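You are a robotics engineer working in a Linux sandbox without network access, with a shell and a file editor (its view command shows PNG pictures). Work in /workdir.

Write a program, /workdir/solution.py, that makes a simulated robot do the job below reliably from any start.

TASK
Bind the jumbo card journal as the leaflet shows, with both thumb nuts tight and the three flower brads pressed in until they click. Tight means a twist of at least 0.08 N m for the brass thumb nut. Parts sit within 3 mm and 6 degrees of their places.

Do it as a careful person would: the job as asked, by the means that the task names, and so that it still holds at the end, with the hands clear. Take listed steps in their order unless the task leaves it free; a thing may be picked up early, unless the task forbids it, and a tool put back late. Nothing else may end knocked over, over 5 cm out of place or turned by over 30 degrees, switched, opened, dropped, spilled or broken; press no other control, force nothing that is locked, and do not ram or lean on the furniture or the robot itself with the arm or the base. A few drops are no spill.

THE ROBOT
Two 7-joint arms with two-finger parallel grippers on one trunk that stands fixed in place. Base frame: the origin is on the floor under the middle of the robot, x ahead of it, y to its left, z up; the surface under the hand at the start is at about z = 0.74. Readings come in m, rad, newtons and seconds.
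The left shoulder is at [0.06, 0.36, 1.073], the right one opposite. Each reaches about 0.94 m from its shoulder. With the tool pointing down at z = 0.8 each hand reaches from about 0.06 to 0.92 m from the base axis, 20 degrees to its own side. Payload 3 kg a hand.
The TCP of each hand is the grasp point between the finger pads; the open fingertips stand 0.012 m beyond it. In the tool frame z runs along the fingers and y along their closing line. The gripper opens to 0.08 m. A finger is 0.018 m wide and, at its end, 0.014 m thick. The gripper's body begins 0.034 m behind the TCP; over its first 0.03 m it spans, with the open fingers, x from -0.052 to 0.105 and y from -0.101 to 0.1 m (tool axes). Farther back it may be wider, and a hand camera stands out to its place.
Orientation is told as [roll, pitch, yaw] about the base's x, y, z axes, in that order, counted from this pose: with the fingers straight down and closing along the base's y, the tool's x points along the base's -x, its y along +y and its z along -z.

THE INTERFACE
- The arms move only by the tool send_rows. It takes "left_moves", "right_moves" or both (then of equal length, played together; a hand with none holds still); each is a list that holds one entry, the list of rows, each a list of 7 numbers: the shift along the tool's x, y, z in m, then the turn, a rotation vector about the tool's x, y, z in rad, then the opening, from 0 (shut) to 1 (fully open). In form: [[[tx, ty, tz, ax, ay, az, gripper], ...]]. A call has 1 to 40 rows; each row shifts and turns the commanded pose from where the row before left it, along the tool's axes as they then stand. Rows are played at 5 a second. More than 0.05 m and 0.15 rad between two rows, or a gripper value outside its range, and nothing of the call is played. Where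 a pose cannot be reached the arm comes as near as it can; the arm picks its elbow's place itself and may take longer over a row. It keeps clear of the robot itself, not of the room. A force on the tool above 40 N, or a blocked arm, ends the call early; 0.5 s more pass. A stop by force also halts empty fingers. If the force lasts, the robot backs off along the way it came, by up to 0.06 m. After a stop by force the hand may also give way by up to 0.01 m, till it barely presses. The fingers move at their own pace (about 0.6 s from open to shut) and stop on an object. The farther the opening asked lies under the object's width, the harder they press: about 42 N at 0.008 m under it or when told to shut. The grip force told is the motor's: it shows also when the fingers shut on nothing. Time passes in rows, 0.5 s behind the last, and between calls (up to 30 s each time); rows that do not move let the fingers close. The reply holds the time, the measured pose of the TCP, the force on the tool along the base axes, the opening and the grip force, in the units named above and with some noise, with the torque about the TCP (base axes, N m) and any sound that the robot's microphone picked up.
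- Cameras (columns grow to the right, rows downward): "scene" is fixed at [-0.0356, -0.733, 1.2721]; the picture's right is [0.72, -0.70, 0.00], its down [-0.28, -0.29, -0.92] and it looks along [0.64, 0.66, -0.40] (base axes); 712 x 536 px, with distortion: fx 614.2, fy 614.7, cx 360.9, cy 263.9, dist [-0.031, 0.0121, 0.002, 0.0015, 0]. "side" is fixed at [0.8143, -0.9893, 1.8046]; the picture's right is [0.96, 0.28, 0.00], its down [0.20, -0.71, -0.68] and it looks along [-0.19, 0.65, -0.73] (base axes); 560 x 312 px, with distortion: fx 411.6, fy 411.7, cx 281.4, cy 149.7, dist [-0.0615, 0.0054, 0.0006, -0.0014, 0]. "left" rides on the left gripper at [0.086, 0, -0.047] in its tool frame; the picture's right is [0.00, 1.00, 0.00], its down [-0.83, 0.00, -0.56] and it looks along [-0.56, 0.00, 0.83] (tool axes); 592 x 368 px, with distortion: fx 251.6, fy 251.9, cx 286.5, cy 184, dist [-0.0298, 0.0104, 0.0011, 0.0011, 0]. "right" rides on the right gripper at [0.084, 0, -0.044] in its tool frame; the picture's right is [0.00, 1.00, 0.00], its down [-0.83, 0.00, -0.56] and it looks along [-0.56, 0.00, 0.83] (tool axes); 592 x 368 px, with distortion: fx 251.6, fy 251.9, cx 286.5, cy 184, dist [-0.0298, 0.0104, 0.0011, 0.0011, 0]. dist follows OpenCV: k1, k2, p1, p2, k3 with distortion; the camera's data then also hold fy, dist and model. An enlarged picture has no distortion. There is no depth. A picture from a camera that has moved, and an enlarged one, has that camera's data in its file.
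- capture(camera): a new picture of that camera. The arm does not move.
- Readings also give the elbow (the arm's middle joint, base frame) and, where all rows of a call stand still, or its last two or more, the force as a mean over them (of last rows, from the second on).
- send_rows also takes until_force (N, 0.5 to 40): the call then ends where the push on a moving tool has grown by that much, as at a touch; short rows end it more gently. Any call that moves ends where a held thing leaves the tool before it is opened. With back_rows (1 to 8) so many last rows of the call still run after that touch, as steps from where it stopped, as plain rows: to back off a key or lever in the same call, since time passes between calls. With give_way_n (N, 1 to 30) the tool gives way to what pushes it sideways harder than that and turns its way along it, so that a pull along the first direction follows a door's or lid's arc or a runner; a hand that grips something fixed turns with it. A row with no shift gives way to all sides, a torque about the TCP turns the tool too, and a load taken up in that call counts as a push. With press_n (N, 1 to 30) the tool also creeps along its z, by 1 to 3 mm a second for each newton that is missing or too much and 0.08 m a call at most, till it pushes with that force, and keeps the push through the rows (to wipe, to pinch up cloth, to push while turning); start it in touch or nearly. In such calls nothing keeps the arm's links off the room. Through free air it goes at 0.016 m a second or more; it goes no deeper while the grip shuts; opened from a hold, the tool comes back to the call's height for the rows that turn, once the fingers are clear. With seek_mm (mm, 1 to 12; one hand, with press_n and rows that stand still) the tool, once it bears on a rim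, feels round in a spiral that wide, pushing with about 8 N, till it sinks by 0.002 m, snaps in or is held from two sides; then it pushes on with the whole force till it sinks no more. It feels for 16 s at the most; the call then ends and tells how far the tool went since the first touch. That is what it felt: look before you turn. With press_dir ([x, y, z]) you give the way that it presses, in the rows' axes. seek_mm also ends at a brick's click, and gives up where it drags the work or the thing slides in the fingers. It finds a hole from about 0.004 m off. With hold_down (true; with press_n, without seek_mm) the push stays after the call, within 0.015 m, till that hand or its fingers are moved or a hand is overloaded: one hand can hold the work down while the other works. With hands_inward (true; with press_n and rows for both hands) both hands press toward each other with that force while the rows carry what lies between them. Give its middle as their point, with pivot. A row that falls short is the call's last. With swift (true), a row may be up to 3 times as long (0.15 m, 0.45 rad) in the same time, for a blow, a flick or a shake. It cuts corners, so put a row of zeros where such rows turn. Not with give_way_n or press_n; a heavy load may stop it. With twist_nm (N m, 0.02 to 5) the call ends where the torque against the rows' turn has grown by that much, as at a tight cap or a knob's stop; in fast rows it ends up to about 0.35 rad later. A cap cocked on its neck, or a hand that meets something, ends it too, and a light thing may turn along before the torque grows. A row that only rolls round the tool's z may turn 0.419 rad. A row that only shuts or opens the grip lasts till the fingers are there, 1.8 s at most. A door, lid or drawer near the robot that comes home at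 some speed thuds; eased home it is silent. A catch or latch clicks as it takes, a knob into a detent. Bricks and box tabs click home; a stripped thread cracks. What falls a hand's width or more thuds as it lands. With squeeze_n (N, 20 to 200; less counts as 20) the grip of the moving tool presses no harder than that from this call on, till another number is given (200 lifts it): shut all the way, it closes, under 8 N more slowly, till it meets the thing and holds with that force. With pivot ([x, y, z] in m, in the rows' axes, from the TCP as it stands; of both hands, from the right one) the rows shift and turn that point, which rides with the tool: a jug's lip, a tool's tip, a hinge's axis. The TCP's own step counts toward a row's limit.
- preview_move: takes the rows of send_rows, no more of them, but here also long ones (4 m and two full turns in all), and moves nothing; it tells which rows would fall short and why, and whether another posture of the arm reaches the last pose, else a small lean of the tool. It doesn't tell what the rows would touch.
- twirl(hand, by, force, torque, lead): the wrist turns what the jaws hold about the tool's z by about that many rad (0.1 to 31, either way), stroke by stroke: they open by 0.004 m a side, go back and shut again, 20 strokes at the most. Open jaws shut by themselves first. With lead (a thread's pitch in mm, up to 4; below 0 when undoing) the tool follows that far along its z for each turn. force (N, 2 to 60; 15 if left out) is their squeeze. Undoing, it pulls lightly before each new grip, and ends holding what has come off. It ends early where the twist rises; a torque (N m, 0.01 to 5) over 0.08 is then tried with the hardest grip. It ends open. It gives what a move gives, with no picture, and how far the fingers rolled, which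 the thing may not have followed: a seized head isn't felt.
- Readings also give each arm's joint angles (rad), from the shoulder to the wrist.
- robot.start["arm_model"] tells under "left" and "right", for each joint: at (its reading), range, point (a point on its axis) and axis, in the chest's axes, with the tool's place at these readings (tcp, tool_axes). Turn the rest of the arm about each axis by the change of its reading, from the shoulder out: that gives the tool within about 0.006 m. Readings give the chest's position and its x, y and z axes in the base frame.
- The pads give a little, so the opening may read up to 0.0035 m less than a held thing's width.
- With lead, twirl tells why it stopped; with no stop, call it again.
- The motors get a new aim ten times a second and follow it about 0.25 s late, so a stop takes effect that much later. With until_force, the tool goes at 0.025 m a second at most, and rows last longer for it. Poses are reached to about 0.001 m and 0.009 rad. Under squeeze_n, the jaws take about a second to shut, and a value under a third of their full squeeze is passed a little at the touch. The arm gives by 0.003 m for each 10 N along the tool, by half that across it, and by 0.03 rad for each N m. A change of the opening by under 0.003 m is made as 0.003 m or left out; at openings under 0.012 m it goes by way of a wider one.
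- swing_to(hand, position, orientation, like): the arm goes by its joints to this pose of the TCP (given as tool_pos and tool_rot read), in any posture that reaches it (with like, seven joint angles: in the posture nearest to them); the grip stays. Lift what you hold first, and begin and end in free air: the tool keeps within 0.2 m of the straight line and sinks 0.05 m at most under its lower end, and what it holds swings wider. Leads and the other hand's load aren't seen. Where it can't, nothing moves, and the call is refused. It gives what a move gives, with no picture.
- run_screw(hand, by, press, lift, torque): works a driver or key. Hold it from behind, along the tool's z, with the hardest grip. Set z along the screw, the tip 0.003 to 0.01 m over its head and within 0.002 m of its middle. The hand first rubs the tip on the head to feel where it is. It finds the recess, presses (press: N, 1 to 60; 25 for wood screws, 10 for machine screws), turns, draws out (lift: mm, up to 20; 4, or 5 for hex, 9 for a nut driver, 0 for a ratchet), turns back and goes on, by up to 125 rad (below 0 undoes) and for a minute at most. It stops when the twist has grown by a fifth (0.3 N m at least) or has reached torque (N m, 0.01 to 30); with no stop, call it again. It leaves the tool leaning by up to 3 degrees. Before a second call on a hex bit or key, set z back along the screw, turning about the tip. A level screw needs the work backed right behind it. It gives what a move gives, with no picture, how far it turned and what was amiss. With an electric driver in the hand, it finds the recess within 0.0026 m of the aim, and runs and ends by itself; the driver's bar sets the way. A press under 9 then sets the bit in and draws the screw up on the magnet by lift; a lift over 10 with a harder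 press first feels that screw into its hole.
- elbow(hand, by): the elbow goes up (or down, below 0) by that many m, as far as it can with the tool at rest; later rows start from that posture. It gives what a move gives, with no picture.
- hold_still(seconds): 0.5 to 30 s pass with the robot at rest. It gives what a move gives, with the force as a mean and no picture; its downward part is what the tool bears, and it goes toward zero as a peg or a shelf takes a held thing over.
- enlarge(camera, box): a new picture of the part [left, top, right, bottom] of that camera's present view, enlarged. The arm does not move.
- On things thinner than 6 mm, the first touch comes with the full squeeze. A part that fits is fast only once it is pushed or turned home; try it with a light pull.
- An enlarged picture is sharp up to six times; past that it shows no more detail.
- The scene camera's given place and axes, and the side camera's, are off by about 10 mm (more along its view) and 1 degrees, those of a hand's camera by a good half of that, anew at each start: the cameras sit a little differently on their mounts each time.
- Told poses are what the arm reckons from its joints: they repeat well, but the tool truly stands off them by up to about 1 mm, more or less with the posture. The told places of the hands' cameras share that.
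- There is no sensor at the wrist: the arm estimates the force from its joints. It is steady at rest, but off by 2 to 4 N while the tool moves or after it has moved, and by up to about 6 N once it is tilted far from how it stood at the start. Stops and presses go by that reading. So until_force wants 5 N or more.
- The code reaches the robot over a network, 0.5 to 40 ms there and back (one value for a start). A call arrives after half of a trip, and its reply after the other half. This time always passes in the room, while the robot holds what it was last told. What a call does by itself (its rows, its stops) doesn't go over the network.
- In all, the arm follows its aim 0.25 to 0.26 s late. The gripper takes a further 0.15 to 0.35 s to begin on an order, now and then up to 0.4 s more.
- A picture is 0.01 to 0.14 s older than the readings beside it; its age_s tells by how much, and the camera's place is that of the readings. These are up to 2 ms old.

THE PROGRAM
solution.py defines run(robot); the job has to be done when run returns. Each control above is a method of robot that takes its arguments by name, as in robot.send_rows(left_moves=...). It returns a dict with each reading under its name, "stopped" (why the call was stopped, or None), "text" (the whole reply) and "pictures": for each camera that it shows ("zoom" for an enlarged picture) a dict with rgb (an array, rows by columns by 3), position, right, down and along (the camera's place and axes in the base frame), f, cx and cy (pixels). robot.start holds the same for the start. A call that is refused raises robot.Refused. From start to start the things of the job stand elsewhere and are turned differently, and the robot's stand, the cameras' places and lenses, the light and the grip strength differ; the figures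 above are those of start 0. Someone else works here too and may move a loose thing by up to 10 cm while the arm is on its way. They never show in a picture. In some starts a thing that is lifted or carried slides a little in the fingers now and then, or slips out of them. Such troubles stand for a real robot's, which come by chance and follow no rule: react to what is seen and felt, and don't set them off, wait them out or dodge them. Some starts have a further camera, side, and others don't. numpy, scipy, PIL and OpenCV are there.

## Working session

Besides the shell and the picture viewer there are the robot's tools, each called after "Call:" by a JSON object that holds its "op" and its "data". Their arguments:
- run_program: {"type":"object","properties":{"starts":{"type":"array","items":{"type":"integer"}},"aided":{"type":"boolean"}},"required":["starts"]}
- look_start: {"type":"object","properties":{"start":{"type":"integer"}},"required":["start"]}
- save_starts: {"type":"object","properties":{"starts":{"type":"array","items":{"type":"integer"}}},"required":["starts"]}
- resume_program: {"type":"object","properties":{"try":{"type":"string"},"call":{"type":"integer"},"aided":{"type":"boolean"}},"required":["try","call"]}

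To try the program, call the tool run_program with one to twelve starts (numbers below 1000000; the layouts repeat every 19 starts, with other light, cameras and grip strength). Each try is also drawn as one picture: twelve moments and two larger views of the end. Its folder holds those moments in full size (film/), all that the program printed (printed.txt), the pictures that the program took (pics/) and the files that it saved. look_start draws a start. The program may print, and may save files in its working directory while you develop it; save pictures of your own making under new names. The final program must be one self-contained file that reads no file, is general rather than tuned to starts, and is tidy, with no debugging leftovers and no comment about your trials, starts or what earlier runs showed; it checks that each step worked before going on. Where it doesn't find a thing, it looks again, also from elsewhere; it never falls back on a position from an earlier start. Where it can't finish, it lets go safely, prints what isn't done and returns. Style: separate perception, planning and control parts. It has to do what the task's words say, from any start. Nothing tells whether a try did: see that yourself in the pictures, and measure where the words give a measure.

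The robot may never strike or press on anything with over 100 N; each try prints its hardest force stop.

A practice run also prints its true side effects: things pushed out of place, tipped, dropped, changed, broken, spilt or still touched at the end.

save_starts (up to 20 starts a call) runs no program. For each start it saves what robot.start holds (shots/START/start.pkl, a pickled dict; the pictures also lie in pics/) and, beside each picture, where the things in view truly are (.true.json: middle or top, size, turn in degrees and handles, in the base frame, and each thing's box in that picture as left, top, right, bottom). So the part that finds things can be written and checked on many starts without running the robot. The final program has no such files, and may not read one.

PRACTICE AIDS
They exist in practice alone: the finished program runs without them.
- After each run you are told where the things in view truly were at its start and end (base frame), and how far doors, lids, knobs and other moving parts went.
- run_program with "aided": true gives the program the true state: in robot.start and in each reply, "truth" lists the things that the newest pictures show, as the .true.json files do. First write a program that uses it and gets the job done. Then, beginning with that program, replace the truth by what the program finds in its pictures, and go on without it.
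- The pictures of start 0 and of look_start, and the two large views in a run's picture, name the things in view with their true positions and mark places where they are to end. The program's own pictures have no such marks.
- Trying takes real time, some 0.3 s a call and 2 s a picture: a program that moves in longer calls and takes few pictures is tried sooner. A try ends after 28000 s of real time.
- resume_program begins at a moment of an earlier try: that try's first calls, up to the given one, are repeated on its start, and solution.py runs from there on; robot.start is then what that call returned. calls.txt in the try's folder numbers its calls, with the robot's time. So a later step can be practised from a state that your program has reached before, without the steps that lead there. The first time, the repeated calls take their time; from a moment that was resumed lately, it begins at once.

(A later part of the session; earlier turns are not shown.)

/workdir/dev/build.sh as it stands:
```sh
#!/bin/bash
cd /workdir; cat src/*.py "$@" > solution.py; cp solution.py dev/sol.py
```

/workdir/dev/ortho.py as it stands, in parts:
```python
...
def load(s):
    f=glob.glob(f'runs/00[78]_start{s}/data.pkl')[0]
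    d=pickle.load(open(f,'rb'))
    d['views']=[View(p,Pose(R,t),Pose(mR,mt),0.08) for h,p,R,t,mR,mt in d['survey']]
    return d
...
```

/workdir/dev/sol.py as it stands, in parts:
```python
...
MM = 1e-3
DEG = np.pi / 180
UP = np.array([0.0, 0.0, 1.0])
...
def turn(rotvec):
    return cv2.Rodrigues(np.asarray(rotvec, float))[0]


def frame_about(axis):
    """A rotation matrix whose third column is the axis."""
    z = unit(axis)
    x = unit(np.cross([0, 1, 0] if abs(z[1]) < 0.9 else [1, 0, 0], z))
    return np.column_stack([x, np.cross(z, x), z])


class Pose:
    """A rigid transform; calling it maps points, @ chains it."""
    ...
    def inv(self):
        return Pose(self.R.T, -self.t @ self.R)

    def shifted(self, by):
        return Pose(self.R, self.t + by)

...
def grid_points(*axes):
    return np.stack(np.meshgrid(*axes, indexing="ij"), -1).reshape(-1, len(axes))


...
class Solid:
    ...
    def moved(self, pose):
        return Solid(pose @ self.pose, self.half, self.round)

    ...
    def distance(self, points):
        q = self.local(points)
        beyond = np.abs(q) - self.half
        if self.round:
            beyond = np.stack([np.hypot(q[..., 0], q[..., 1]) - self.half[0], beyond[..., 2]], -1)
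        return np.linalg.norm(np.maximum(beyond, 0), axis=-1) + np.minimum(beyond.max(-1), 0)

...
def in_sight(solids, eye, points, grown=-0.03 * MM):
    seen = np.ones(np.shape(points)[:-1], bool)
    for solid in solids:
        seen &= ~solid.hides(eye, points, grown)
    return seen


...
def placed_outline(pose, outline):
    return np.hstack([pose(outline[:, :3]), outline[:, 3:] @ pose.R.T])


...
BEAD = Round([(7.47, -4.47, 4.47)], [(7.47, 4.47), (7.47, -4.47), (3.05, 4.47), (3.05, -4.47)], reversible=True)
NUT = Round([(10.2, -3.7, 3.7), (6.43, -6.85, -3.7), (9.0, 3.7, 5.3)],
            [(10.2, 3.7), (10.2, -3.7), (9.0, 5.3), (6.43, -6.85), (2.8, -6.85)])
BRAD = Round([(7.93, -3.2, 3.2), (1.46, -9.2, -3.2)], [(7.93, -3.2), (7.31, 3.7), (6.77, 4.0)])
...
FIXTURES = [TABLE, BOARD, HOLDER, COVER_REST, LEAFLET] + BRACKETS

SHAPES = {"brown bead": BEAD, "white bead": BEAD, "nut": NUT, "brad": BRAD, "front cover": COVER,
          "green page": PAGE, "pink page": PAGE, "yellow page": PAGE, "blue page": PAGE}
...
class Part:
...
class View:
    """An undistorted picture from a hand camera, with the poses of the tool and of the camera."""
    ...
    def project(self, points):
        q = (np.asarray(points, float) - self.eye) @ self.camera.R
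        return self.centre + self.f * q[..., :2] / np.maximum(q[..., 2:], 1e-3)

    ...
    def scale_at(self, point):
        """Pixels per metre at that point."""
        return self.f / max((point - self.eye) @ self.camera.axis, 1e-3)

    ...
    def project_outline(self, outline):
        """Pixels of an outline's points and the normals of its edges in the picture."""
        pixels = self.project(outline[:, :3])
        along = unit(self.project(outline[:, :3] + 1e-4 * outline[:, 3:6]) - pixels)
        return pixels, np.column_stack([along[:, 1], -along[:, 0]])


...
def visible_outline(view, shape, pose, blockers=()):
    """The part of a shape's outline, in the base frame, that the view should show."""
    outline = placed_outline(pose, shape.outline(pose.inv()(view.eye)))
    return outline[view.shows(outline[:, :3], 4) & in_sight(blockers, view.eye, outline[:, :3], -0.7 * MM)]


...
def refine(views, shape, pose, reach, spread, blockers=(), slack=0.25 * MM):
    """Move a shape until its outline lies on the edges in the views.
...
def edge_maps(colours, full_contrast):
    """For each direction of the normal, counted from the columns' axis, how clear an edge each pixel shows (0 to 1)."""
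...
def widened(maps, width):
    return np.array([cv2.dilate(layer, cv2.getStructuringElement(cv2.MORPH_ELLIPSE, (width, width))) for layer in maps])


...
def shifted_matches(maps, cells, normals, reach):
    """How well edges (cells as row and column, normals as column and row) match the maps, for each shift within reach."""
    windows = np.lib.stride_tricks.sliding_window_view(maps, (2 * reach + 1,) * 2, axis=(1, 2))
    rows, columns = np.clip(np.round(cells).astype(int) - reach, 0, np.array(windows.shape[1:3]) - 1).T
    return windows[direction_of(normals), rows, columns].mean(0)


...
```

Call:
{"op": "run_program", "data": {"starts": [0,1,3,4,5,6,7,8,9,13,15,17], "aided": true}}

```text
start 0: the program ran to its end; ended at 227 s after 200 calls; force stops 0; side effects: none; picture: runs/010_start0/film.png
truly, at the start (base frame, m): brown spacer bead middle [0.685, -0.13, 0.754], turned -90.0 degrees; brown spacer bead middle [0.57, -0.091, 0.754], turned -130.0 degrees; green fern page middle [0.549, 0.11, 0.753], turned -78.0 degrees; white spacer bead middle [0.685, -0.214, 0.754], turned -90.0 degrees; white spacer bead middle [0.605, -0.029, 0.754], turned -178.0 degrees; pink aster page middle [0.787, 0.25, 0.755], turned -90.0 degrees; brown spacer bead middle [0.871, -0.413, 0.744], turned 63.0 degrees; brown spacer bead middle [0.523, -0.102, 0.744], turned 71.0 degrees; yellow daisy page middle [0.572, 0.282, 0.755], turned 83.0 degrees; white spacer bead middle [0.685, -0.172, 0.754], turned -90.0 degrees; white spacer bead middle [0.467, -0.059, 0.744], turned -45.0 degrees; blue finch page middle [0.787, 0.115, 0.755], turned -90.0 degrees; brown spacer bead middle [0.464, -0.167, 0.744], turned 93.0 degrees; brown spacer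 bead middle [0.487, -0.24, 0.744], turned 51.0 degrees; front cover middle [0.787, -0.18, 0.764], turned -90.0 degrees; brass thumb nut middle [0.813, -0.364, 0.757], turned 95.0 degrees
truly, at the end (base frame, m): brown spacer bead middle [0.685, -0.13, 0.754], turned -90.0 degrees; brown spacer bead middle [0.57, -0.091, 0.754], turned -130.0 degrees; green fern page middle [0.549, 0.11, 0.753], turned -78.0 degrees; white spacer bead middle [0.685, -0.214, 0.754], turned -90.0 degrees; white spacer bead middle [0.605, -0.029, 0.754], turned -178.0 degrees; pink aster page middle [0.787, 0.25, 0.755], turned -90.0 degrees; brown spacer bead middle [0.871, -0.413, 0.744], turned 63.0 degrees; brown spacer bead middle [0.523, -0.102, 0.744], turned 71.0 degrees; yellow daisy page middle [0.572, 0.282, 0.755], turned 83.0 degrees; white spacer bead middle [0.685, -0.172, 0.754], turned -90.0 degrees; white spacer bead middle [0.467, -0.059, 0.744], turned -45.0 degrees; blue finch page middle [0.787, 0.115, 0.755], turned -90.0 degrees; brown spacer bead middle [0.464, -0.167, 0.744], turned 93.0 degrees; brown spacer bead middle [0.487, -0.24, 0.744], turned 51.0 degrees; front cover middle [0.787, -0.18, 0.764], turned -90.0 degrees; brass thumb nut middle [0.813, -0.364, 0.757], turned 95.0 degrees

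start 1: the program ran to its end; ended at 227 s after 200 calls; force stops 0; side effects: none; picture: runs/010_start1/film.png
truly, at the start (base frame, m): brown spacer bead middle [0.748, -0.236, 0.754], turned 104.0 degrees; brown spacer bead middle [0.602, -0.236, 0.744], turned -122.0 degrees; green fern page middle [0.612, 0.035, 0.755], turned 174.0 degrees; white spacer bead middle [0.716, -0.267, 0.754], turned -15.0 degrees; white spacer bead middle [0.616, -0.172, 0.754], turned -163.0 degrees; pink aster page middle [0.832, 0.244, 0.755], turned 12.0 degrees; brown spacer bead middle [0.77, -0.438, 0.754], turned 116.0 degrees; brown spacer bead middle [0.477, -0.198, 0.744], turned 144.0 degrees; yellow daisy page middle [0.638, 0.211, 0.755], turned -130.0 degrees; white spacer bead middle [0.725, 0.003, 0.754], turned -82.0 degrees; white spacer bead middle [0.567, -0.403, 0.744], turned 168.0 degrees; blue finch page middle [0.837, 0.065, 0.755], turned -90.0 degrees; brown spacer bead middle [0.521, -0.032, 0.744], turned -17.0 degrees; brown spacer bead middle [0.675, -0.117, 0.754], turned -157.0 degrees; front cover middle [0.837, -0.23, 0.764], turned -90.0 degrees; brass thumb nut middle [0.723, -0.462, 0.75], turned -1.0 degrees
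truly, at the end (base frame, m): brown spacer bead middle [0.748, -0.236, 0.754], turned 104.0 degrees; brown spacer bead middle [0.602, -0.236, 0.744], turned -122.0 degrees; green fern page middle [0.612, 0.035, 0.755], turned 174.0 degrees; white spacer bead middle [0.716, -0.267, 0.754], turned -15.0 degrees; white spacer bead middle [0.616, -0.172, 0.754], turned -163.0 degrees; pink aster page middle [0.832, 0.244, 0.755], turned 12.0 degrees; brown spacer bead middle [0.77, -0.438, 0.754], turned 116.0 degrees; brown spacer bead middle [0.477, -0.198, 0.744], turned 144.0 degrees; yellow daisy page middle [0.638, 0.211, 0.755], turned -130.0 degrees; white spacer bead middle [0.725, 0.003, 0.754], turned -82.0 degrees; white spacer bead middle [0.567, -0.403, 0.744], turned 168.0 degrees; blue finch page middle [0.837, 0.065, 0.755], turned -90.0 degrees; brown spacer bead middle [0.521, -0.032, 0.744], turned -17.0 degrees; brown spacer bead middle [0.675, -0.117, 0.754], turned -157.0 degrees; front cover middle [0.837, -0.23, 0.764], turned -90.0 degrees; brass thumb nut middle [0.723, -0.462, 0.75], turned -1.0 degrees

start 3: the program ran to its end; ended at 235 s after 200 calls; force stops 0; side effects: none; picture: runs/010_start3/film.png
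truly, at the start (base frame, m): brown spacer bead middle [0.681, 0.1, 0.754], turned 103.0 degrees; brown spacer bead middle [0.527, -0.1, 0.744], turned -166.0 degrees; green fern page middle [0.558, 0.155, 0.754], turned 15.0 degrees; white spacer bead middle [0.805, -0.093, 0.754], turned 94.0 degrees; white spacer bead middle [0.395, -0.337, 0.744], turned 141.0 degrees; pink aster page middle [0.873, 0.321, 0.754], turned -146.0 degrees; brown spacer bead middle [0.702, -0.334, 0.754], turned 176.0 degrees; brown spacer bead middle [0.493, -0.012, 0.744], turned -180.0 degrees; yellow daisy page middle [0.609, 0.327, 0.755], turned 26.0 degrees; white spacer bead middle [0.881, -0.083, 0.744], turned -154.0 degrees; white spacer bead middle [0.627, -0.184, 0.754], turned 85.0 degrees; blue finch page middle [0.787, 0.115, 0.755], turned -90.0 degrees; brown spacer bead middle [0.451, -0.352, 0.744], turned -21.0 degrees; brown spacer bead middle [0.424, -0.073, 0.744], turned -2.0 degrees; front cover middle [0.787, -0.18, 0.764], turned -90.0 degrees; brass thumb nut middle [0.819, -0.357, 0.757], turned -21.0 degrees
truly, at the end (base frame, m): brown spacer bead middle [0.681, 0.1, 0.754], turned 103.0 degrees; brown spacer bead middle [0.527, -0.1, 0.744], turned -166.0 degrees; green fern page middle [0.558, 0.155, 0.754], turned 15.0 degrees; white spacer bead middle [0.805, -0.093, 0.754], turned 94.0 degrees; white spacer bead middle [0.395, -0.337, 0.744], turned 141.0 degrees; pink aster page middle [0.873, 0.321, 0.754], turned -146.0 degrees; brown spacer bead middle [0.702, -0.334, 0.754], turned 176.0 degrees; brown spacer bead middle [0.493, -0.012, 0.744], turned -180.0 degrees; yellow daisy page middle [0.609, 0.327, 0.755], turned 26.0 degrees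; white spacer bead middle [0.881, -0.083, 0.744], turned -154.0 degrees; white spacer bead middle [0.627, -0.184, 0.754], turned 85.0 degrees; blue finch page middle [0.755, 0.189, 0.755], turned -87.0 degrees; brown spacer bead middle [0.451, -0.352, 0.744], turned -21.0 degrees; brown spacer bead middle [0.424, -0.073, 0.744], turned -2.0 degrees; front cover middle [0.787, -0.18, 0.764], turned -90.0 degrees; brass thumb nut middle [0.819, -0.357, 0.757], turned -21.0 degrees

start 4: the program ran to its end; ended at 217 s after 200 calls; force stops 0; side effects: none; picture: runs/010_start4/film.png
truly, at the start (base frame, m): brown spacer bead middle [0.625, -0.087, 0.754], turned 163.0 degrees; brown spacer bead middle [0.458, -0.025, 0.744], turned 156.0 degrees; green fern page middle [0.538, 0.163, 0.755], turned -88.0 degrees; white spacer bead middle [0.779, 0.002, 0.754], turned 61.0 degrees; white spacer bead middle [0.547, 0.014, 0.754], turned 99.0 degrees; pink aster page middle [0.783, 0.358, 0.755], turned 130.0 degrees; brown spacer bead middle [0.707, -0.346, 0.754], turned 179.0 degrees; brown spacer bead middle [0.504, -0.068, 0.744], turned -57.0 degrees; yellow daisy page middle [0.524, 0.359, 0.755], turned 93.0 degrees; white spacer bead middle [0.63, -0.157, 0.754], turned -166.0 degrees; white spacer bead middle [0.499, -0.183, 0.744], turned -156.0 degrees; blue finch page middle [0.737, 0.165, 0.755], turned -90.0 degrees; brown spacer bead middle [0.531, -0.336, 0.754], turned 155.0 degrees; brown spacer bead middle [0.481, -0.273, 0.744], turned 143.0 degrees; front cover middle [0.737, -0.13, 0.764], turned -90.0 degrees; brass thumb nut middle [0.653, -0.247, 0.757], turned 89.0 degrees
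truly, at the end (base frame, m): brown spacer bead middle [0.625, -0.087, 0.754], turned 163.0 degrees; brown spacer bead middle [0.458, -0.025, 0.744], turned 156.0 degrees; green fern page middle [0.538, 0.163, 0.755], turned -88.0 degrees; white spacer bead middle [0.779, 0.002, 0.754], turned 61.0 degrees; white spacer bead middle [0.547, 0.014, 0.754], turned 99.0 degrees; pink aster page middle [0.783, 0.358, 0.755], turned 130.0 degrees; brown spacer bead middle [0.707, -0.346, 0.754], turned 179.0 degrees; brown spacer bead middle [0.504, -0.068, 0.744], turned -57.0 degrees; yellow daisy page middle [0.524, 0.359, 0.755], turned 93.0 degrees; white spacer bead middle [0.63, -0.157, 0.754], turned -166.0 degrees; white spacer bead middle [0.499, -0.183, 0.744], turned -156.0 degrees; blue finch page middle [0.737, 0.165, 0.755], turned -90.0 degrees; brown spacer bead middle [0.531, -0.336, 0.754], turned 155.0 degrees; brown spacer bead middle [0.481, -0.273, 0.744], turned 143.0 degrees; front cover middle [0.737, -0.13, 0.764], turned -90.0 degrees; brass thumb nut middle [0.653, -0.247, 0.757], turned 89.0 degrees

start 5: the program ran to its end; ended at 224 s after 200 calls; force stops 0; side effects: none; picture: runs/010_start5/film.png
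truly, at the start (base frame, m): brown spacer bead middle [0.666, -0.033, 0.754], turned -76.0 degrees; brown spacer bead middle [0.658, -0.248, 0.754], turned -148.0 degrees; green fern page middle [0.643, 0.215, 0.755], turned -90.0 degrees; white spacer bead middle [0.817, 0.016, 0.754], turned -121.0 degrees; white spacer bead middle [0.585, -0.028, 0.754], turned -103.0 degrees; pink aster page middle [0.798, 0.383, 0.755], turned -131.0 degrees; brown spacer bead middle [0.693, -0.237, 0.754], turned -17.0 degrees; brown spacer bead middle [0.441, -0.064, 0.744], turned 122.0 degrees; yellow daisy page middle [0.612, 0.432, 0.755], turned -33.0 degrees; white spacer bead middle [0.853, 0.057, 0.754], turned 101.0 degrees; white spacer bead middle [0.585, -0.13, 0.754], turned -23.0 degrees; blue finch page middle [0.787, 0.215, 0.755], turned -90.0 degrees; brown spacer bead middle [0.503, -0.06, 0.744], turned -114.0 degrees; brown spacer bead middle [0.533, 0.015, 0.744], turned 126.0 degrees; front cover middle [0.787, -0.08, 0.764], turned -90.0 degrees; brass thumb nut middle [0.752, -0.264, 0.757], turned -112.0 degrees
truly, at the end (base frame, m): brown spacer bead middle [0.666, -0.033, 0.754], turned -76.0 degrees; brown spacer bead middle [0.658, -0.248, 0.754], turned -148.0 degrees; green fern page middle [0.643, 0.215, 0.755], turned -90.0 degrees; white spacer bead middle [0.817, 0.016, 0.754], turned -121.0 degrees; white spacer bead middle [0.585, -0.028, 0.754], turned -103.0 degrees; pink aster page middle [0.798, 0.383, 0.755], turned -131.0 degrees; brown spacer bead middle [0.693, -0.237, 0.754], turned -17.0 degrees; brown spacer bead middle [0.441, -0.064, 0.744], turned 122.0 degrees; yellow daisy page middle [0.612, 0.432, 0.755],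 turned -33.0 degrees; white spacer bead middle [0.853, 0.057, 0.754], turned 101.0 degrees; white spacer bead middle [0.585, -0.13, 0.754], turned -23.0 degrees; blue finch page middle [0.787, 0.215, 0.755], turned -90.0 degrees; brown spacer bead middle [0.503, -0.06, 0.744], turned -114.0 degrees; brown spacer bead middle [0.533, 0.015, 0.744], turned 126.0 degrees; front cover middle [0.787, -0.08, 0.764], turned -90.0 degrees; brass thumb nut middle [0.752, -0.264, 0.757], turned -112.0 degrees

start 6: the program ran to its end; ended at 213 s after 200 calls; force stops 0; side effects: none; picture: runs/010_start6/film.png
truly, at the start (base frame, m): brown spacer bead middle [0.764, -0.153, 0.754], turned -34.0 degrees; brown spacer bead middle [0.503, -0.159, 0.744], turned -126.0 degrees; green fern page middle [0.593, 0.065, 0.755], turned -90.0 degrees; white spacer bead middle [0.758, -0.09, 0.754], turned -125.0 degrees; white spacer bead middle [0.476, -0.095, 0.744], turned -21.0 degrees; pink aster page middle [0.785, 0.257, 0.755], turned 60.0 degrees; brown spacer bead middle [0.67, -0.341, 0.754], turned 137.0 degrees; brown spacer bead middle [0.383, -0.242, 0.744], turned 25.0 degrees; yellow daisy page middle [0.53, 0.224, 0.755], turned -97.0 degrees; white spacer bead middle [0.773, -0.033, 0.754], turned -112.0 degrees; white spacer bead middle [0.505, -0.404, 0.744], turned 139.0 degrees; blue finch page middle [0.737, 0.065, 0.755], turned -90.0 degrees; brown spacer bead middle [0.44, -0.193, 0.744], turned -31.0 degrees; brown spacer bead middle [0.556, -0.066, 0.754], turned -70.0 degrees; front cover middle [0.737, -0.23, 0.764], turned -90.0 degrees; brass thumb nut middle [0.758, -0.479, 0.747], turned -168.0 degrees
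truly, at the end (base frame, m): brown spacer bead middle [0.764, -0.153, 0.754], turned -34.0 degrees; brown spacer bead middle [0.503, -0.159, 0.744], turned -126.0 degrees; green fern page middle [0.593, 0.065, 0.755], turned -90.0 degrees; white spacer bead middle [0.758, -0.09, 0.754], turned -125.0 degrees; white spacer bead middle [0.476, -0.095, 0.744], turned -21.0 degrees; pink aster page middle [0.785, 0.257, 0.755], turned 60.0 degrees; brown spacer bead middle [0.67, -0.341, 0.754], turned 137.0 degrees; brown spacer bead middle [0.383, -0.242, 0.744], turned 25.0 degrees; yellow daisy page middle [0.53, 0.224, 0.755], turned -97.0 degrees; white spacer bead middle [0.773, -0.033, 0.754], turned -112.0 degrees; white spacer bead middle [0.505, -0.404, 0.744], turned 139.0 degrees; blue finch page middle [0.737, 0.065, 0.755], turned -90.0 degrees; brown spacer bead middle [0.44, -0.193, 0.744], turned -31.0 degrees; brown spacer bead middle [0.556, -0.066, 0.754], turned -70.0 degrees; front cover middle [0.737, -0.23, 0.764], turned -90.0 degrees; brass thumb nut middle [0.758, -0.479, 0.747], turned -168.0 degrees

start 7: the program ran to its end; ended at 231 s after 200 calls; force stops 0; side effects: none; picture: runs/010_start7/film.png
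truly, at the start (base frame, m): brown spacer bead middle [0.813, -0.111, 0.754], turned 55.0 degrees; brown spacer bead middle [0.446, -0.404, 0.744], turned 1.0 degrees; green fern page middle [0.631, 0.06, 0.755], turned -173.0 degrees; white spacer bead middle [0.833, -0.044, 0.754], turned 92.0 degrees; white spacer bead middle [0.397, -0.3, 0.744], turned -142.0 degrees; pink aster page middle [0.856, 0.235, 0.755], turned -150.0 degrees; brown spacer bead middle [0.83, -0.314, 0.754], turned -15.0 degrees; brown spacer bead middle [0.554, -0.082, 0.744], turned -40.0 degrees; yellow daisy page middle [0.578, 0.244, 0.755], turned 21.0 degrees; white spacer bead middle [0.854, -0.126, 0.754], turned 20.0 degrees; white spacer bead middle [0.494, 0.031, 0.744], turned -130.0 degrees; blue finch page middle [0.787, 0.065, 0.755], turned -90.0 degrees; brown spacer bead middle [0.568, -0.463, 0.744], turned 136.0 degrees; brown spacer bead middle [0.477, -0.04, 0.744], turned -163.0 degrees; front cover middle [0.787, -0.23, 0.764], turned -90.0 degrees; brass thumb nut middle [0.876, -0.369, 0.749], turned 165.0 degrees
truly, at the end (base frame, m): brown spacer bead middle [0.813, -0.111, 0.754], turned 55.0 degrees; brown spacer bead middle [0.446, -0.404, 0.744], turned 1.0 degrees; green fern page middle [0.631, 0.06, 0.755], turned -173.0 degrees; white spacer bead middle [0.833, -0.044, 0.754], turned 92.0 degrees; white spacer bead middle [0.397, -0.3, 0.744], turned -142.0 degrees; pink aster page middle [0.856, 0.235, 0.755], turned -150.0 degrees; brown spacer bead middle [0.83, -0.314, 0.754], turned -15.0 degrees; brown spacer bead middle [0.554, -0.082, 0.744], turned -40.0 degrees; yellow daisy page middle [0.578, 0.244, 0.755], turned 21.0 degrees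; white spacer bead middle [0.854, -0.126, 0.754], turned 20.0 degrees; white spacer bead middle [0.494, 0.031, 0.744], turned -130.0 degrees; blue finch page middle [0.787, 0.065, 0.755], turned -90.0 degrees; brown spacer bead middle [0.568, -0.463, 0.744], turned 136.0 degrees; brown spacer bead middle [0.477, -0.04, 0.744], turned -163.0 degrees; front cover middle [0.787, -0.23, 0.764], turned -90.0 degrees; brass thumb nut middle [0.876, -0.369, 0.749], turned 165.0 degrees

start 8: the program ran to its end; ended at 215 s after 200 calls; force stops 0; side effects: none; picture: runs/010_start8/film.png
truly, at the start (base frame, m): brown spacer bead middle [0.802, 0.115, 0.754], turned -134.0 degrees; brown spacer bead middle [0.419, 0.152, 0.744], turned -61.0 degrees; green fern page middle [0.593, 0.265, 0.755], turned -90.0 degrees; white spacer bead middle [0.71, 0.045, 0.754], turned -87.0 degrees; white spacer bead middle [0.419, -0.091, 0.744], turned -10.0 degrees; pink aster page middle [0.784, 0.483, 0.755], turned 141.0 degrees; brown spacer bead middle [0.661, -0.162, 0.754], turned -128.0 degrees; brown spacer bead middle [0.576, 0.119, 0.754], turned 65.0 degrees; yellow daisy page middle [0.522, 0.44, 0.755], turned 47.0 degrees; white spacer bead middle [0.824, 0.058, 0.747], turned 94.0 degrees; white spacer bead middle [0.46, 0.081, 0.744], turned -44.0 degrees; blue finch page middle [0.737, 0.265, 0.755], turned -90.0 degrees; brown spacer bead middle [0.558, -0.058, 0.754], turned -177.0 degrees; brown spacer bead middle [0.43, 0.209, 0.744], turned 46.0 degrees; front cover middle [0.737, -0.03, 0.764], turned -90.0 degrees; brass thumb nut middle [0.727, -0.108, 0.757], turned -86.0 degrees
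truly, at the end (base frame, m): brown spacer bead middle [0.802, 0.115, 0.754], turned -134.0 degrees; brown spacer bead middle [0.419, 0.152, 0.744], turned -61.0 degrees; green fern page middle [0.593, 0.265, 0.755], turned -90.0 degrees; white spacer bead middle [0.71, 0.045, 0.754], turned -87.0 degrees; white spacer bead middle [0.419, -0.091, 0.744], turned -10.0 degrees; pink aster page middle [0.784, 0.483, 0.755], turned 141.0 degrees; brown spacer bead middle [0.661, -0.162, 0.754], turned -128.0 degrees; brown spacer bead middle [0.576, 0.119, 0.754], turned 65.0 degrees; yellow daisy page middle [0.522, 0.44, 0.755], turned 47.0 degrees; white spacer bead middle [0.824, 0.058, 0.747], turned 94.0 degrees; white spacer bead middle [0.46, 0.081, 0.744], turned -44.0 degrees; blue finch page middle [0.737, 0.265, 0.755], turned -90.0 degrees; brown spacer bead middle [0.558, -0.058, 0.754], turned -177.0 degrees; brown spacer bead middle [0.43, 0.209, 0.744], turned 46.0 degrees; front cover middle [0.737, -0.03, 0.764], turned -90.0 degrees; brass thumb nut middle [0.727, -0.108, 0.757], turned -86.0 degrees

start 9: the program ran to its end; ended at 207 s after 200 calls; force stops 0; side effects: none; picture: runs/010_start9/film.png
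truly, at the start (base frame, m): brown spacer bead middle [0.629, -0.094, 0.754], turned -76.0 degrees; brown spacer bead middle [0.56, 0.043, 0.754], turned 169.0 degrees; green fern page middle [0.593, 0.165, 0.755], turned -90.0 degrees; white spacer bead middle [0.759, 0.045, 0.754], turned 44.0 degrees; white spacer bead middle [0.384, -0.237, 0.744], turned -22.0 degrees; pink aster page middle [0.728, 0.327, 0.755], turned 83.0 degrees; brown spacer bead middle [0.691, -0.357, 0.748], turned -16.0 degrees; brown spacer bead middle [0.473, 0.048, 0.744], turned -50.0 degrees; yellow daisy page middle [0.569, 0.331, 0.755], turned -169.0 degrees; white spacer bead middle [0.623, -0.147, 0.754], turned 38.0 degrees; white spacer bead middle [0.502, 0.192, 0.747], turned -83.0 degrees; blue finch page middle [0.737, 0.165, 0.755], turned -90.0 degrees; brown spacer bead middle [0.571, -0.282, 0.754], turned -14.0 degrees; brown spacer bead middle [0.46, 0.008, 0.744], turned 54.0 degrees; front cover middle [0.737, -0.13, 0.764], turned -90.0 degrees; brass thumb nut middle [0.683, -0.238, 0.757], turned 33.0 degrees
truly, at the end (base frame, m): brown spacer bead middle [0.629, -0.094, 0.754], turned -76.0 degrees; brown spacer bead middle [0.56, 0.043, 0.754], turned 169.0 degrees; green fern page middle [0.593, 0.165, 0.755], turned -90.0 degrees; white spacer bead middle [0.759, 0.045, 0.754], turned 44.0 degrees; white spacer bead middle [0.384, -0.237, 0.744], turned -22.0 degrees; pink aster page middle [0.728, 0.327, 0.755], turned 83.0 degrees; brown spacer bead middle [0.691, -0.357, 0.748], turned -16.0 degrees; brown spacer bead middle [0.473, 0.048, 0.744], turned -50.0 degrees; yellow daisy page middle [0.569, 0.331, 0.755], turned -169.0 degrees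; white spacer bead middle [0.623, -0.147, 0.754], turned 38.0 degrees; white spacer bead middle [0.502, 0.192, 0.747], turned -83.0 degrees; blue finch page middle [0.737, 0.165, 0.755], turned -90.0 degrees; brown spacer bead middle [0.571, -0.282, 0.754], turned -14.0 degrees; brown spacer bead middle [0.46, 0.008, 0.744], turned 54.0 degrees; front cover middle [0.737, -0.13, 0.764], turned -90.0 degrees; brass thumb nut middle [0.683, -0.238, 0.757], turned 33.0 degrees

start 13: the program ran to its end; ended at 217 s after 200 calls; force stops 0; side effects: none; picture: runs/010_start13/film.png
truly, at the start (base frame, m): brown spacer bead middle [0.809, 0.029, 0.754], turned 12.0 degrees; brown spacer bead middle [0.582, -0.218, 0.754], turned 5.0 degrees; green fern page middle [0.593, 0.165, 0.755], turned -90.0 degrees; white spacer bead middle [0.615, -0.172, 0.754], turned 85.0 degrees; white spacer bead middle [0.557, 0.035, 0.754], turned 157.0 degrees; pink aster page middle [0.73, 0.357, 0.755], turned 89.0 degrees; brown spacer bead middle [0.655, -0.303, 0.754], turned 26.0 degrees; brown spacer bead middle [0.47, 0.04, 0.744], turned -52.0 degrees; yellow daisy page middle [0.593, 0.3, 0.755], turned -90.0 degrees; white spacer bead middle [0.788, -0.013, 0.754], turned 57.0 degrees; white spacer bead middle [0.502, 0.17, 0.744], turned -82.0 degrees; blue finch page middle [0.737, 0.165, 0.755], turned -90.0 degrees; brown spacer bead middle [0.453, -0.231, 0.744], turned 20.0 degrees; brown spacer bead middle [0.373, -0.111, 0.744], turned 103.0 degrees; front cover middle [0.737, -0.13, 0.764], turned -90.0 degrees; brass thumb nut middle [0.789, -0.29, 0.757], turned 8.0 degrees
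truly, at the end (base frame, m): brown spacer bead middle [0.809, 0.029, 0.754], turned 12.0 degrees; brown spacer bead middle [0.582, -0.218, 0.754], turned 5.0 degrees; green fern page middle [0.593, 0.165, 0.755], turned -90.0 degrees; white spacer bead middle [0.615, -0.172, 0.754], turned 85.0 degrees; white spacer bead middle [0.557, 0.035, 0.754], turned 157.0 degrees; pink aster page middle [0.73, 0.357, 0.755], turned 89.0 degrees; brown spacer bead middle [0.655, -0.303, 0.754], turned 26.0 degrees; brown spacer bead middle [0.47, 0.04, 0.744], turned -52.0 degrees; yellow daisy page middle [0.593, 0.3, 0.755], turned -90.0 degrees; white spacer bead middle [0.788, -0.013, 0.754], turned 57.0 degrees; white spacer bead middle [0.502, 0.17, 0.744], turned -82.0 degrees; blue finch page middle [0.737, 0.165, 0.755], turned -90.0 degrees; brown spacer bead middle [0.453, -0.231, 0.744], turned 20.0 degrees; brown spacer bead middle [0.373, -0.111, 0.744], turned 103.0 degrees; front cover middle [0.737, -0.13, 0.764], turned -90.0 degrees; brass thumb nut middle [0.749, -0.239, 0.757], turned 4.0 degrees

start 15: the program ran to its end; ended at 230 s after 200 calls; force stops 0; side effects: none; picture: runs/010_start15/film.png
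truly, at the start (base frame, m): brown spacer bead middle [0.735, -0.03, 0.754], turned -90.0 degrees; brown spacer bead middle [0.623, -0.329, 0.744], turned -43.0 degrees; green fern page middle [0.693, 0.215, 0.755], turned -90.0 degrees; white spacer bead middle [0.735, -0.114, 0.754], turned -90.0 degrees; white spacer bead middle [0.691, -0.21, 0.754], turned 22.0 degrees; pink aster page middle [0.923, 0.386, 0.754], turned -19.0 degrees; brown spacer bead middle [0.899, -0.2, 0.754], turned -48.0 degrees; brown spacer bead middle [0.579, 0.095, 0.744], turned -69.0 degrees; yellow daisy page middle [0.682, 0.407, 0.755], turned -4.0 degrees; white spacer bead middle [0.892, 0.137, 0.754], turned -101.0 degrees; white spacer bead middle [0.527, -0.002, 0.744], turned -164.0 degrees; blue finch page middle [0.837, 0.215, 0.755], turned -90.0 degrees; brown spacer bead middle [0.576, -0.02, 0.744], turned 138.0 degrees; brown spacer bead middle [0.452, -0.113, 0.744], turned 36.0 degrees; front cover middle [0.837, -0.08, 0.764], turned -90.0 degrees; brass thumb nut middle [0.846, -0.171, 0.757], turned 163.0 degrees
truly, at the end (base frame, m): brown spacer bead middle [0.735, -0.03, 0.754], turned -90.0 degrees; brown spacer bead middle [0.623, -0.329, 0.744], turned -43.0 degrees; green fern page middle [0.693, 0.215, 0.755], turned -90.0 degrees; white spacer bead middle [0.735, -0.114, 0.754], turned -90.0 degrees; white spacer bead middle [0.691, -0.21, 0.754], turned 22.0 degrees; pink aster page middle [0.923, 0.386, 0.754], turned -19.0 degrees; brown spacer bead middle [0.899, -0.2, 0.754], turned -48.0 degrees; brown spacer bead middle [0.579, 0.095, 0.744], turned -69.0 degrees; yellow daisy page middle [0.682, 0.407, 0.755], turned -4.0 degrees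; white spacer bead middle [0.892, 0.137, 0.754], turned -101.0 degrees; white spacer bead middle [0.527, -0.002, 0.744], turned -164.0 degrees; blue finch page middle [0.837, 0.215, 0.755], turned -90.0 degrees; brown spacer bead middle [0.576, -0.02, 0.744], turned 138.0 degrees; brown spacer bead middle [0.452, -0.113, 0.744], turned 36.0 degrees; front cover middle [0.837, -0.08, 0.764], turned -90.0 degrees; brass thumb nut middle [0.846, -0.171, 0.757], turned 163.0 degrees

start 17: the program ran to its end; ended at 212 s after 200 calls; force stops 0; side effects: none; picture: runs/010_start17/film.png
truly, at the start (base frame, m): brown spacer bead middle [0.802, 0.022, 0.754], turned 3.0 degrees; brown spacer bead middle [0.529, 0.033, 0.754], turned 163.0 degrees; green fern page middle [0.543, 0.213, 0.755], turned -84.0 degrees; white spacer bead middle [0.632, -0.067, 0.754], turned 149.0 degrees; white spacer bead middle [0.603, -0.276, 0.754], turned 133.0 degrees; pink aster page middle [0.746, 0.322, 0.755], turned 171.0 degrees; brown spacer bead middle [0.673, -0.212, 0.754], turned -36.0 degrees; brown spacer bead middle [0.475, 0.024, 0.744], turned -130.0 degrees; yellow daisy page middle [0.524, 0.369, 0.755], turned 46.0 degrees; white spacer bead middle [0.763, -0.02, 0.754], turned 65.0 degrees; white spacer bead middle [0.517, -0.105, 0.754], turned 176.0 degrees; blue finch page middle [0.737, 0.165, 0.755], turned -90.0 degrees; brown spacer bead middle [0.579, -0.232, 0.754], turned 35.0 degrees; brown spacer bead middle [0.452, -0.016, 0.744], turned 79.0 degrees; front cover middle [0.737, -0.13, 0.764], turned -90.0 degrees; brass thumb nut middle [0.631, -0.208, 0.757], turned -1.0 degrees
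truly, at the end (base frame, m): brown spacer bead middle [0.802, 0.022, 0.754], turned 3.0 degrees; brown spacer bead middle [0.529, 0.033, 0.754], turned 163.0 degrees; green fern page middle [0.543, 0.213, 0.755], turned -84.0 degrees; white spacer bead middle [0.632, -0.067, 0.754], turned 149.0 degrees; white spacer bead middle [0.603, -0.276, 0.754], turned 133.0 degrees; pink aster page middle [0.746, 0.322, 0.755], turned 171.0 degrees; brown spacer bead middle [0.673, -0.212, 0.754], turned -36.0 degrees; brown spacer bead middle [0.475, 0.024, 0.744], turned -130.0 degrees; yellow daisy page middle [0.524, 0.369, 0.755], turned 46.0 degrees; white spacer bead middle [0.763, -0.02, 0.754], turned 65.0 degrees; white spacer bead middle [0.517, -0.105, 0.754], turned 176.0 degrees; blue finch page middle [0.737, 0.165, 0.755], turned -90.0 degrees; brown spacer bead middle [0.579, -0.232, 0.754], turned 35.0 degrees; brown spacer bead middle [0.452, -0.016, 0.744], turned 79.0 degrees; front cover middle [0.737, -0.13, 0.764], turned -90.0 degrees; brass thumb nut middle [0.631, -0.208, 0.757], turned -1.0 degrees
```

```bash
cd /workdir
cat runs/010_start*/log.txt | grep err | awk '{for(i=1;i<=NF;i++) if($i=="err") print $(i+1)}' | sort -n | tail -3 | tr '\n' ' '; head -qn2 runs/010_start*/log.txt | sort -n | head -2
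cat > src/24_parts.py <<'EOF'
# ----------------------------------------------------------------------------
# Perception: small parts from close by
# ----------------------------------------------------------------------------

PATCH_SCALE = 1.5 / MM
PATCH_HALF = 60


def spread_axes(spacing):
    """Directions all over the sphere, straight up first."""
    return [turn(azimuth * UP) @ (np.sin(tilt), 0, np.cos(tilt))
            for tilt in np.linspace(0, np.pi, round(np.pi / spacing) + 1)
            for azimuth in np.linspace(0, 2 * np.pi, max(round(2 * np.pi * np.sin(tilt) / spacing), 1), endpoint=False)]


class Patch:
    """The edges that a view shows round a point, at a coarse scale, for trying a shape at many shifts at once."""

    def __init__(self, view, centre, shifts):
        self.view, self.middle = view, view.project(centre)
        self.zoom = PATCH_SCALE / view.scale_at(centre)
        pixels = self.middle + (np.indices((2 * PATCH_HALF + 1,) * 2).T - PATCH_HALF) / self.zoom
        blurred = cv2.GaussianBlur(view.smooth, (0, 0), 0.4 / self.zoom)
        colours = cv2.remap(blurred, np.float32(pixels), None, cv2.INTER_LINEAR, borderMode=cv2.BORDER_REPLICATE)
        edges = edge_maps(np.log(colours + 15), 0.3)
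        self.edges = 0.5 * (edges + widened(edges, 3))
        cells = np.round((view.project(centre + shifts) - self.middle) * self.zoom).astype(int)
        self.reach = min(np.abs(cells).max(), PATCH_HALF - 20)
        self.columns, self.rows = (np.clip(cells, -self.reach, self.reach) + self.reach).T

    def matches(self, shape, pose):
        """The number of outline points that lie on edges at each shift, and the number tried."""
        outline = placed_outline(pose, shape.outline(pose.inv()(self.view.eye)))
        pixels, normals = self.view.project_outline(outline)
        cells = ((pixels - self.middle) * self.zoom + PATCH_HALF)[:, ::-1]
        return len(cells) * shifted_matches(self.edges, cells, normals, self.reach)[self.rows, self.columns], len(cells)


def search_round(patches, shape, centre, shifts, axes, blockers, keep):
    """The best fit of a turned part among the given directions of its axis and shifts from the centre."""
    rough = []
    for axis in axes:
        pose = Pose(frame_about(axis), centre)
        hits, counts = zip(*(patch.matches(shape, pose) for patch in patches))
        share = sum(hits) / sum(counts)
        rough.append((share.max(), pose.shifted(shifts[share.argmax()])))
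    views = [patch.view for patch in patches]
    fits = [refine(views, shape, pose, 1.5 * MM, [0.002] * 3 + [0.2] * 3, blockers)
            for _, pose in sorted(rough, key=lambda item: -item[0])[:keep]]
    return max(fits, key=lambda fit: fit.support)


def surface_tone(views, shape, pose):
    """How golden the part's visible surface is, and how bright against its surroundings (both as logarithms)."""
    gold, bright = [], []
    for view in views:
        points = pose(0.93 * shape.points[in_sight(shape.solids, pose.inv()(view.eye), shape.points)])
        colours = np.log(view.colours(points) + 8)
        gold.extend(colours[:, 1] - colours[:, 2])
        bright.extend(colours[:, 1] - np.log(np.median(view.rgb[::8, ::8, 1]) + 8))
    return np.median(gold), np.percentile(bright, 65)


def kind_by_colour(views, shape, pose):
    """The kind of part that has this shape and the colour seen, if there is one."""
    gold, bright = surface_tone(views, shape, pose)
    if (gold > 0.75) == (shape is BEAD):
        return None
    return "nut" if shape is NUT else "brad" if shape is BRAD else "white bead" if bright > -0.15 else "brown bead"


def recognise(views, centre, blockers):
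    """The bead, nut or brad that the views show near the centre, if any."""
    shifts = MM * grid_points(np.arange(-11, 12), np.arange(-11, 12), np.arange(-12, 13))
    patches = [Patch(view, centre, shifts) for view in views]
    found = []
    for axes, keep, convincing in (([UP], 1, 0.85), (spread_axes(18 * DEG), 5, 0.6)):
        for shape in (BEAD, BRAD, NUT):
            tried = [axis for axis in axes if axis[2] > -0.01 or not shape.reversible]
            fit = search_round(patches, shape, centre, shifts, tried, blockers, keep)
            kind = kind_by_colour(views, shape, fit.pose)
            if kind and fit.count >= 25 * len(views):
                found.append((fit.support, Part(kind, fit.pose)))
        support, part = max(found, key=lambda item: item[0], default=(0, None))
        if support > convincing:
            return part
    return None


EOF
dev/build.sh
cat > dev/e_close.py <<'EOF'
import sys,time,pickle; sys.path.insert(0,'dev')
import sol
from sol import *
LOG=[]; _s=sol.search_round
def sr(patches,shape,*a):
    f=_s(patches,shape,*a); LOG.append((shape,f)); return f
sol.search_round=sr
nm={BEAD:'b',NUT:'n',BRAD:'r'}
for s in map(int,sys.argv[1:]):
    d=pickle.load(open(f'runs/010_start{s}/data.pkl','rb')); B=Pose(*d['board']); blockers=[x.moved(B) for x in FIXTURES]; cnt={}; res=[]; t0=time.time()
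    for p,r,V in d['spots']:
        V=[View(q,Pose(R,t),Pose(mR,mt),0.08) for q,R,t,mR,mt in V]; LOG.clear()
        part=recognise(V,p,[b for b in blockers if b.distance(p)<0.03]); k=part.kind if part else None; cnt[k]=cnt.get(k,0)+1
        sh,f=max(LOG,key=lambda x:x[1].support) if part is None else [x for x in LOG if x[1].pose is part.pose][0]
        ims=[]
        for v in V:
            im=v.rgb.copy()
            for x in v.project(visible_outline(v,sh,f.pose,blockers)[:,:3]): cv2.circle(im,tuple(np.int32(x*16)),24,(255,0,0),-1,cv2.LINE_AA,4)
            ims.append(cv2.resize(cv2.getRectSubPix(im,(260,260),tuple(map(float,np.clip(v.project(f.pose.t),1,[590,370])))),(150,150),interpolation=cv2.INTER_AREA))
        res.append(dict(s=s,r=r,kind=k,sup=f.support,n=f.count,R=f.pose.R,t=f.pose.t,p=p,tone=surface_tone(V,sh,f.pose),all=' '.join(f'{nm[a]}{b.support:.2f}' for a,b in LOG),im=np.hstack(ims)))
    print(s,cnt,round(time.time()-t0)); pickle.dump(res,open(f'dev/close{s}.pkl','wb'))
EOF
export OMP_NUM_THREADS=1; python3 dev/e_close.py 0 1 3 4 5 6 > /tmp/a.txt 2>&1 & python3 dev/e_close.py 7 8 9 13 15 17 >/tmp/b.txt 2>&1; wait; cat /tmp/a.txt /tmp/b.txt
cat > dev/e_close2.py <<'EOF'
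import pickle,glob,numpy as np,cv2
R=sum([pickle.load(open(f,'rb')) for f in glob.glob('dev/close*.pkl')],[])
for k in ('brown bead','white bead','nut','brad',None):
    A=np.array([(r['sup'],*r['tone']) for r in R if r['kind']==k]); print(k,len(A),np.percentile(A,[0,10,50,100],axis=0).T.round(2).tolist())
S=[r for r in R if (r['kind'] and (r['R'][2,2]<0.99 or r['sup']<0.78)) or (not r['kind'] and (r['r']>0.72 or r['sup']>0.55))]
ims=[]
for r in S:
    im=r['im'].copy(); cv2.putText(im,f"{r['s']} {r['kind']} t{np.degrees(np.arccos(r['R'][2,2])):.0f} r{r['r']:.2f}",(2,12),0,0.45,(0,255,255),1); cv2.putText(im,r['all'],(2,146),0,0.45,(0,255,255),1); ims.append(im)
ims=ims[:36]; ims+=[ims[0]*0]*(-len(ims)%4); print(len(S))
cv2.imwrite('pics/m.png',np.vstack([np.hstack(ims[i:i+4]) for i in range(0,len(ims),4)])[...,::-1])
EOF
python3 dev/e_close2.py
```

```text
2.0 2.2 2.2 0.9895833
0.9930556
0 {None: 2, 'brown bead': 6, 'nut': 2, 'brad': 3, 'white bead': 4} 9
1 {'white bead': 4, 'nut': 2, 'brown bead': 6, 'brad': 3, None: 2} 10
3 {None: 2, 'brown bead': 6, 'nut': 2, 'white bead': 4, 'brad': 3} 11
4 {'white bead': 5, 'brad': 4, 'nut': 2, 'brown bead': 6} 8
5 {'brown bead': 6, 'white bead': 4, None: 2, 'nut': 2, 'brad': 3} 10
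6 {'nut': 3, 'brad': 4, 'white bead': 4, 'brown bead': 6} 10
7 {'white bead': 4, None: 3, 'brown bead': 6, 'nut': 1, 'brad': 3} 7
8 {'brad': 4, 'white bead': 4, 'brown bead': 6, None: 1, 'nut': 2} 9
9 {'brown bead': 6, 'white bead': 4, None: 2, 'nut': 2, 'brad': 3} 13
13 {'brad': 4, 'brown bead': 6, 'white bead': 4, None: 2, 'nut': 1} 11
15 {'brad': 3, 'brown bead': 6, 'white bead': 4, None: 2, 'nut': 2} 6
17 {'brown bead': 7, None: 1, 'nut': 2, 'brad': 3, 'white bead': 4} 6
brown bead 73 [[0.92, 0.95, 0.97, 1.0], [0.08, 0.22, 0.3, 0.46], [-0.71, -0.67, -0.56, -0.43]]
white bead 49 [[0.69, 0.93, 0.97, 0.99], [-0.01, 0.06, 0.13, 0.19], [0.19, 0.42, 0.5, 0.6]]
nut 23 [[0.8, 0.84, 0.89, 0.93], [1.07, 1.22, 1.38, 1.51], [-0.46, -0.16, -0.02, 0.08]]
brad 40 [[0.72, 0.76, 0.83, 0.9], [0.76, 0.82, 1.06, 1.44], [-0.36, -0.2, -0.14, 0.17]]
None 19 [[0.23, 0.36, 0.49, 0.69], [0.0, 0.17, 0.26, 1.4], [-0.4, -0.37, 0.27, 0.39]]
34
```

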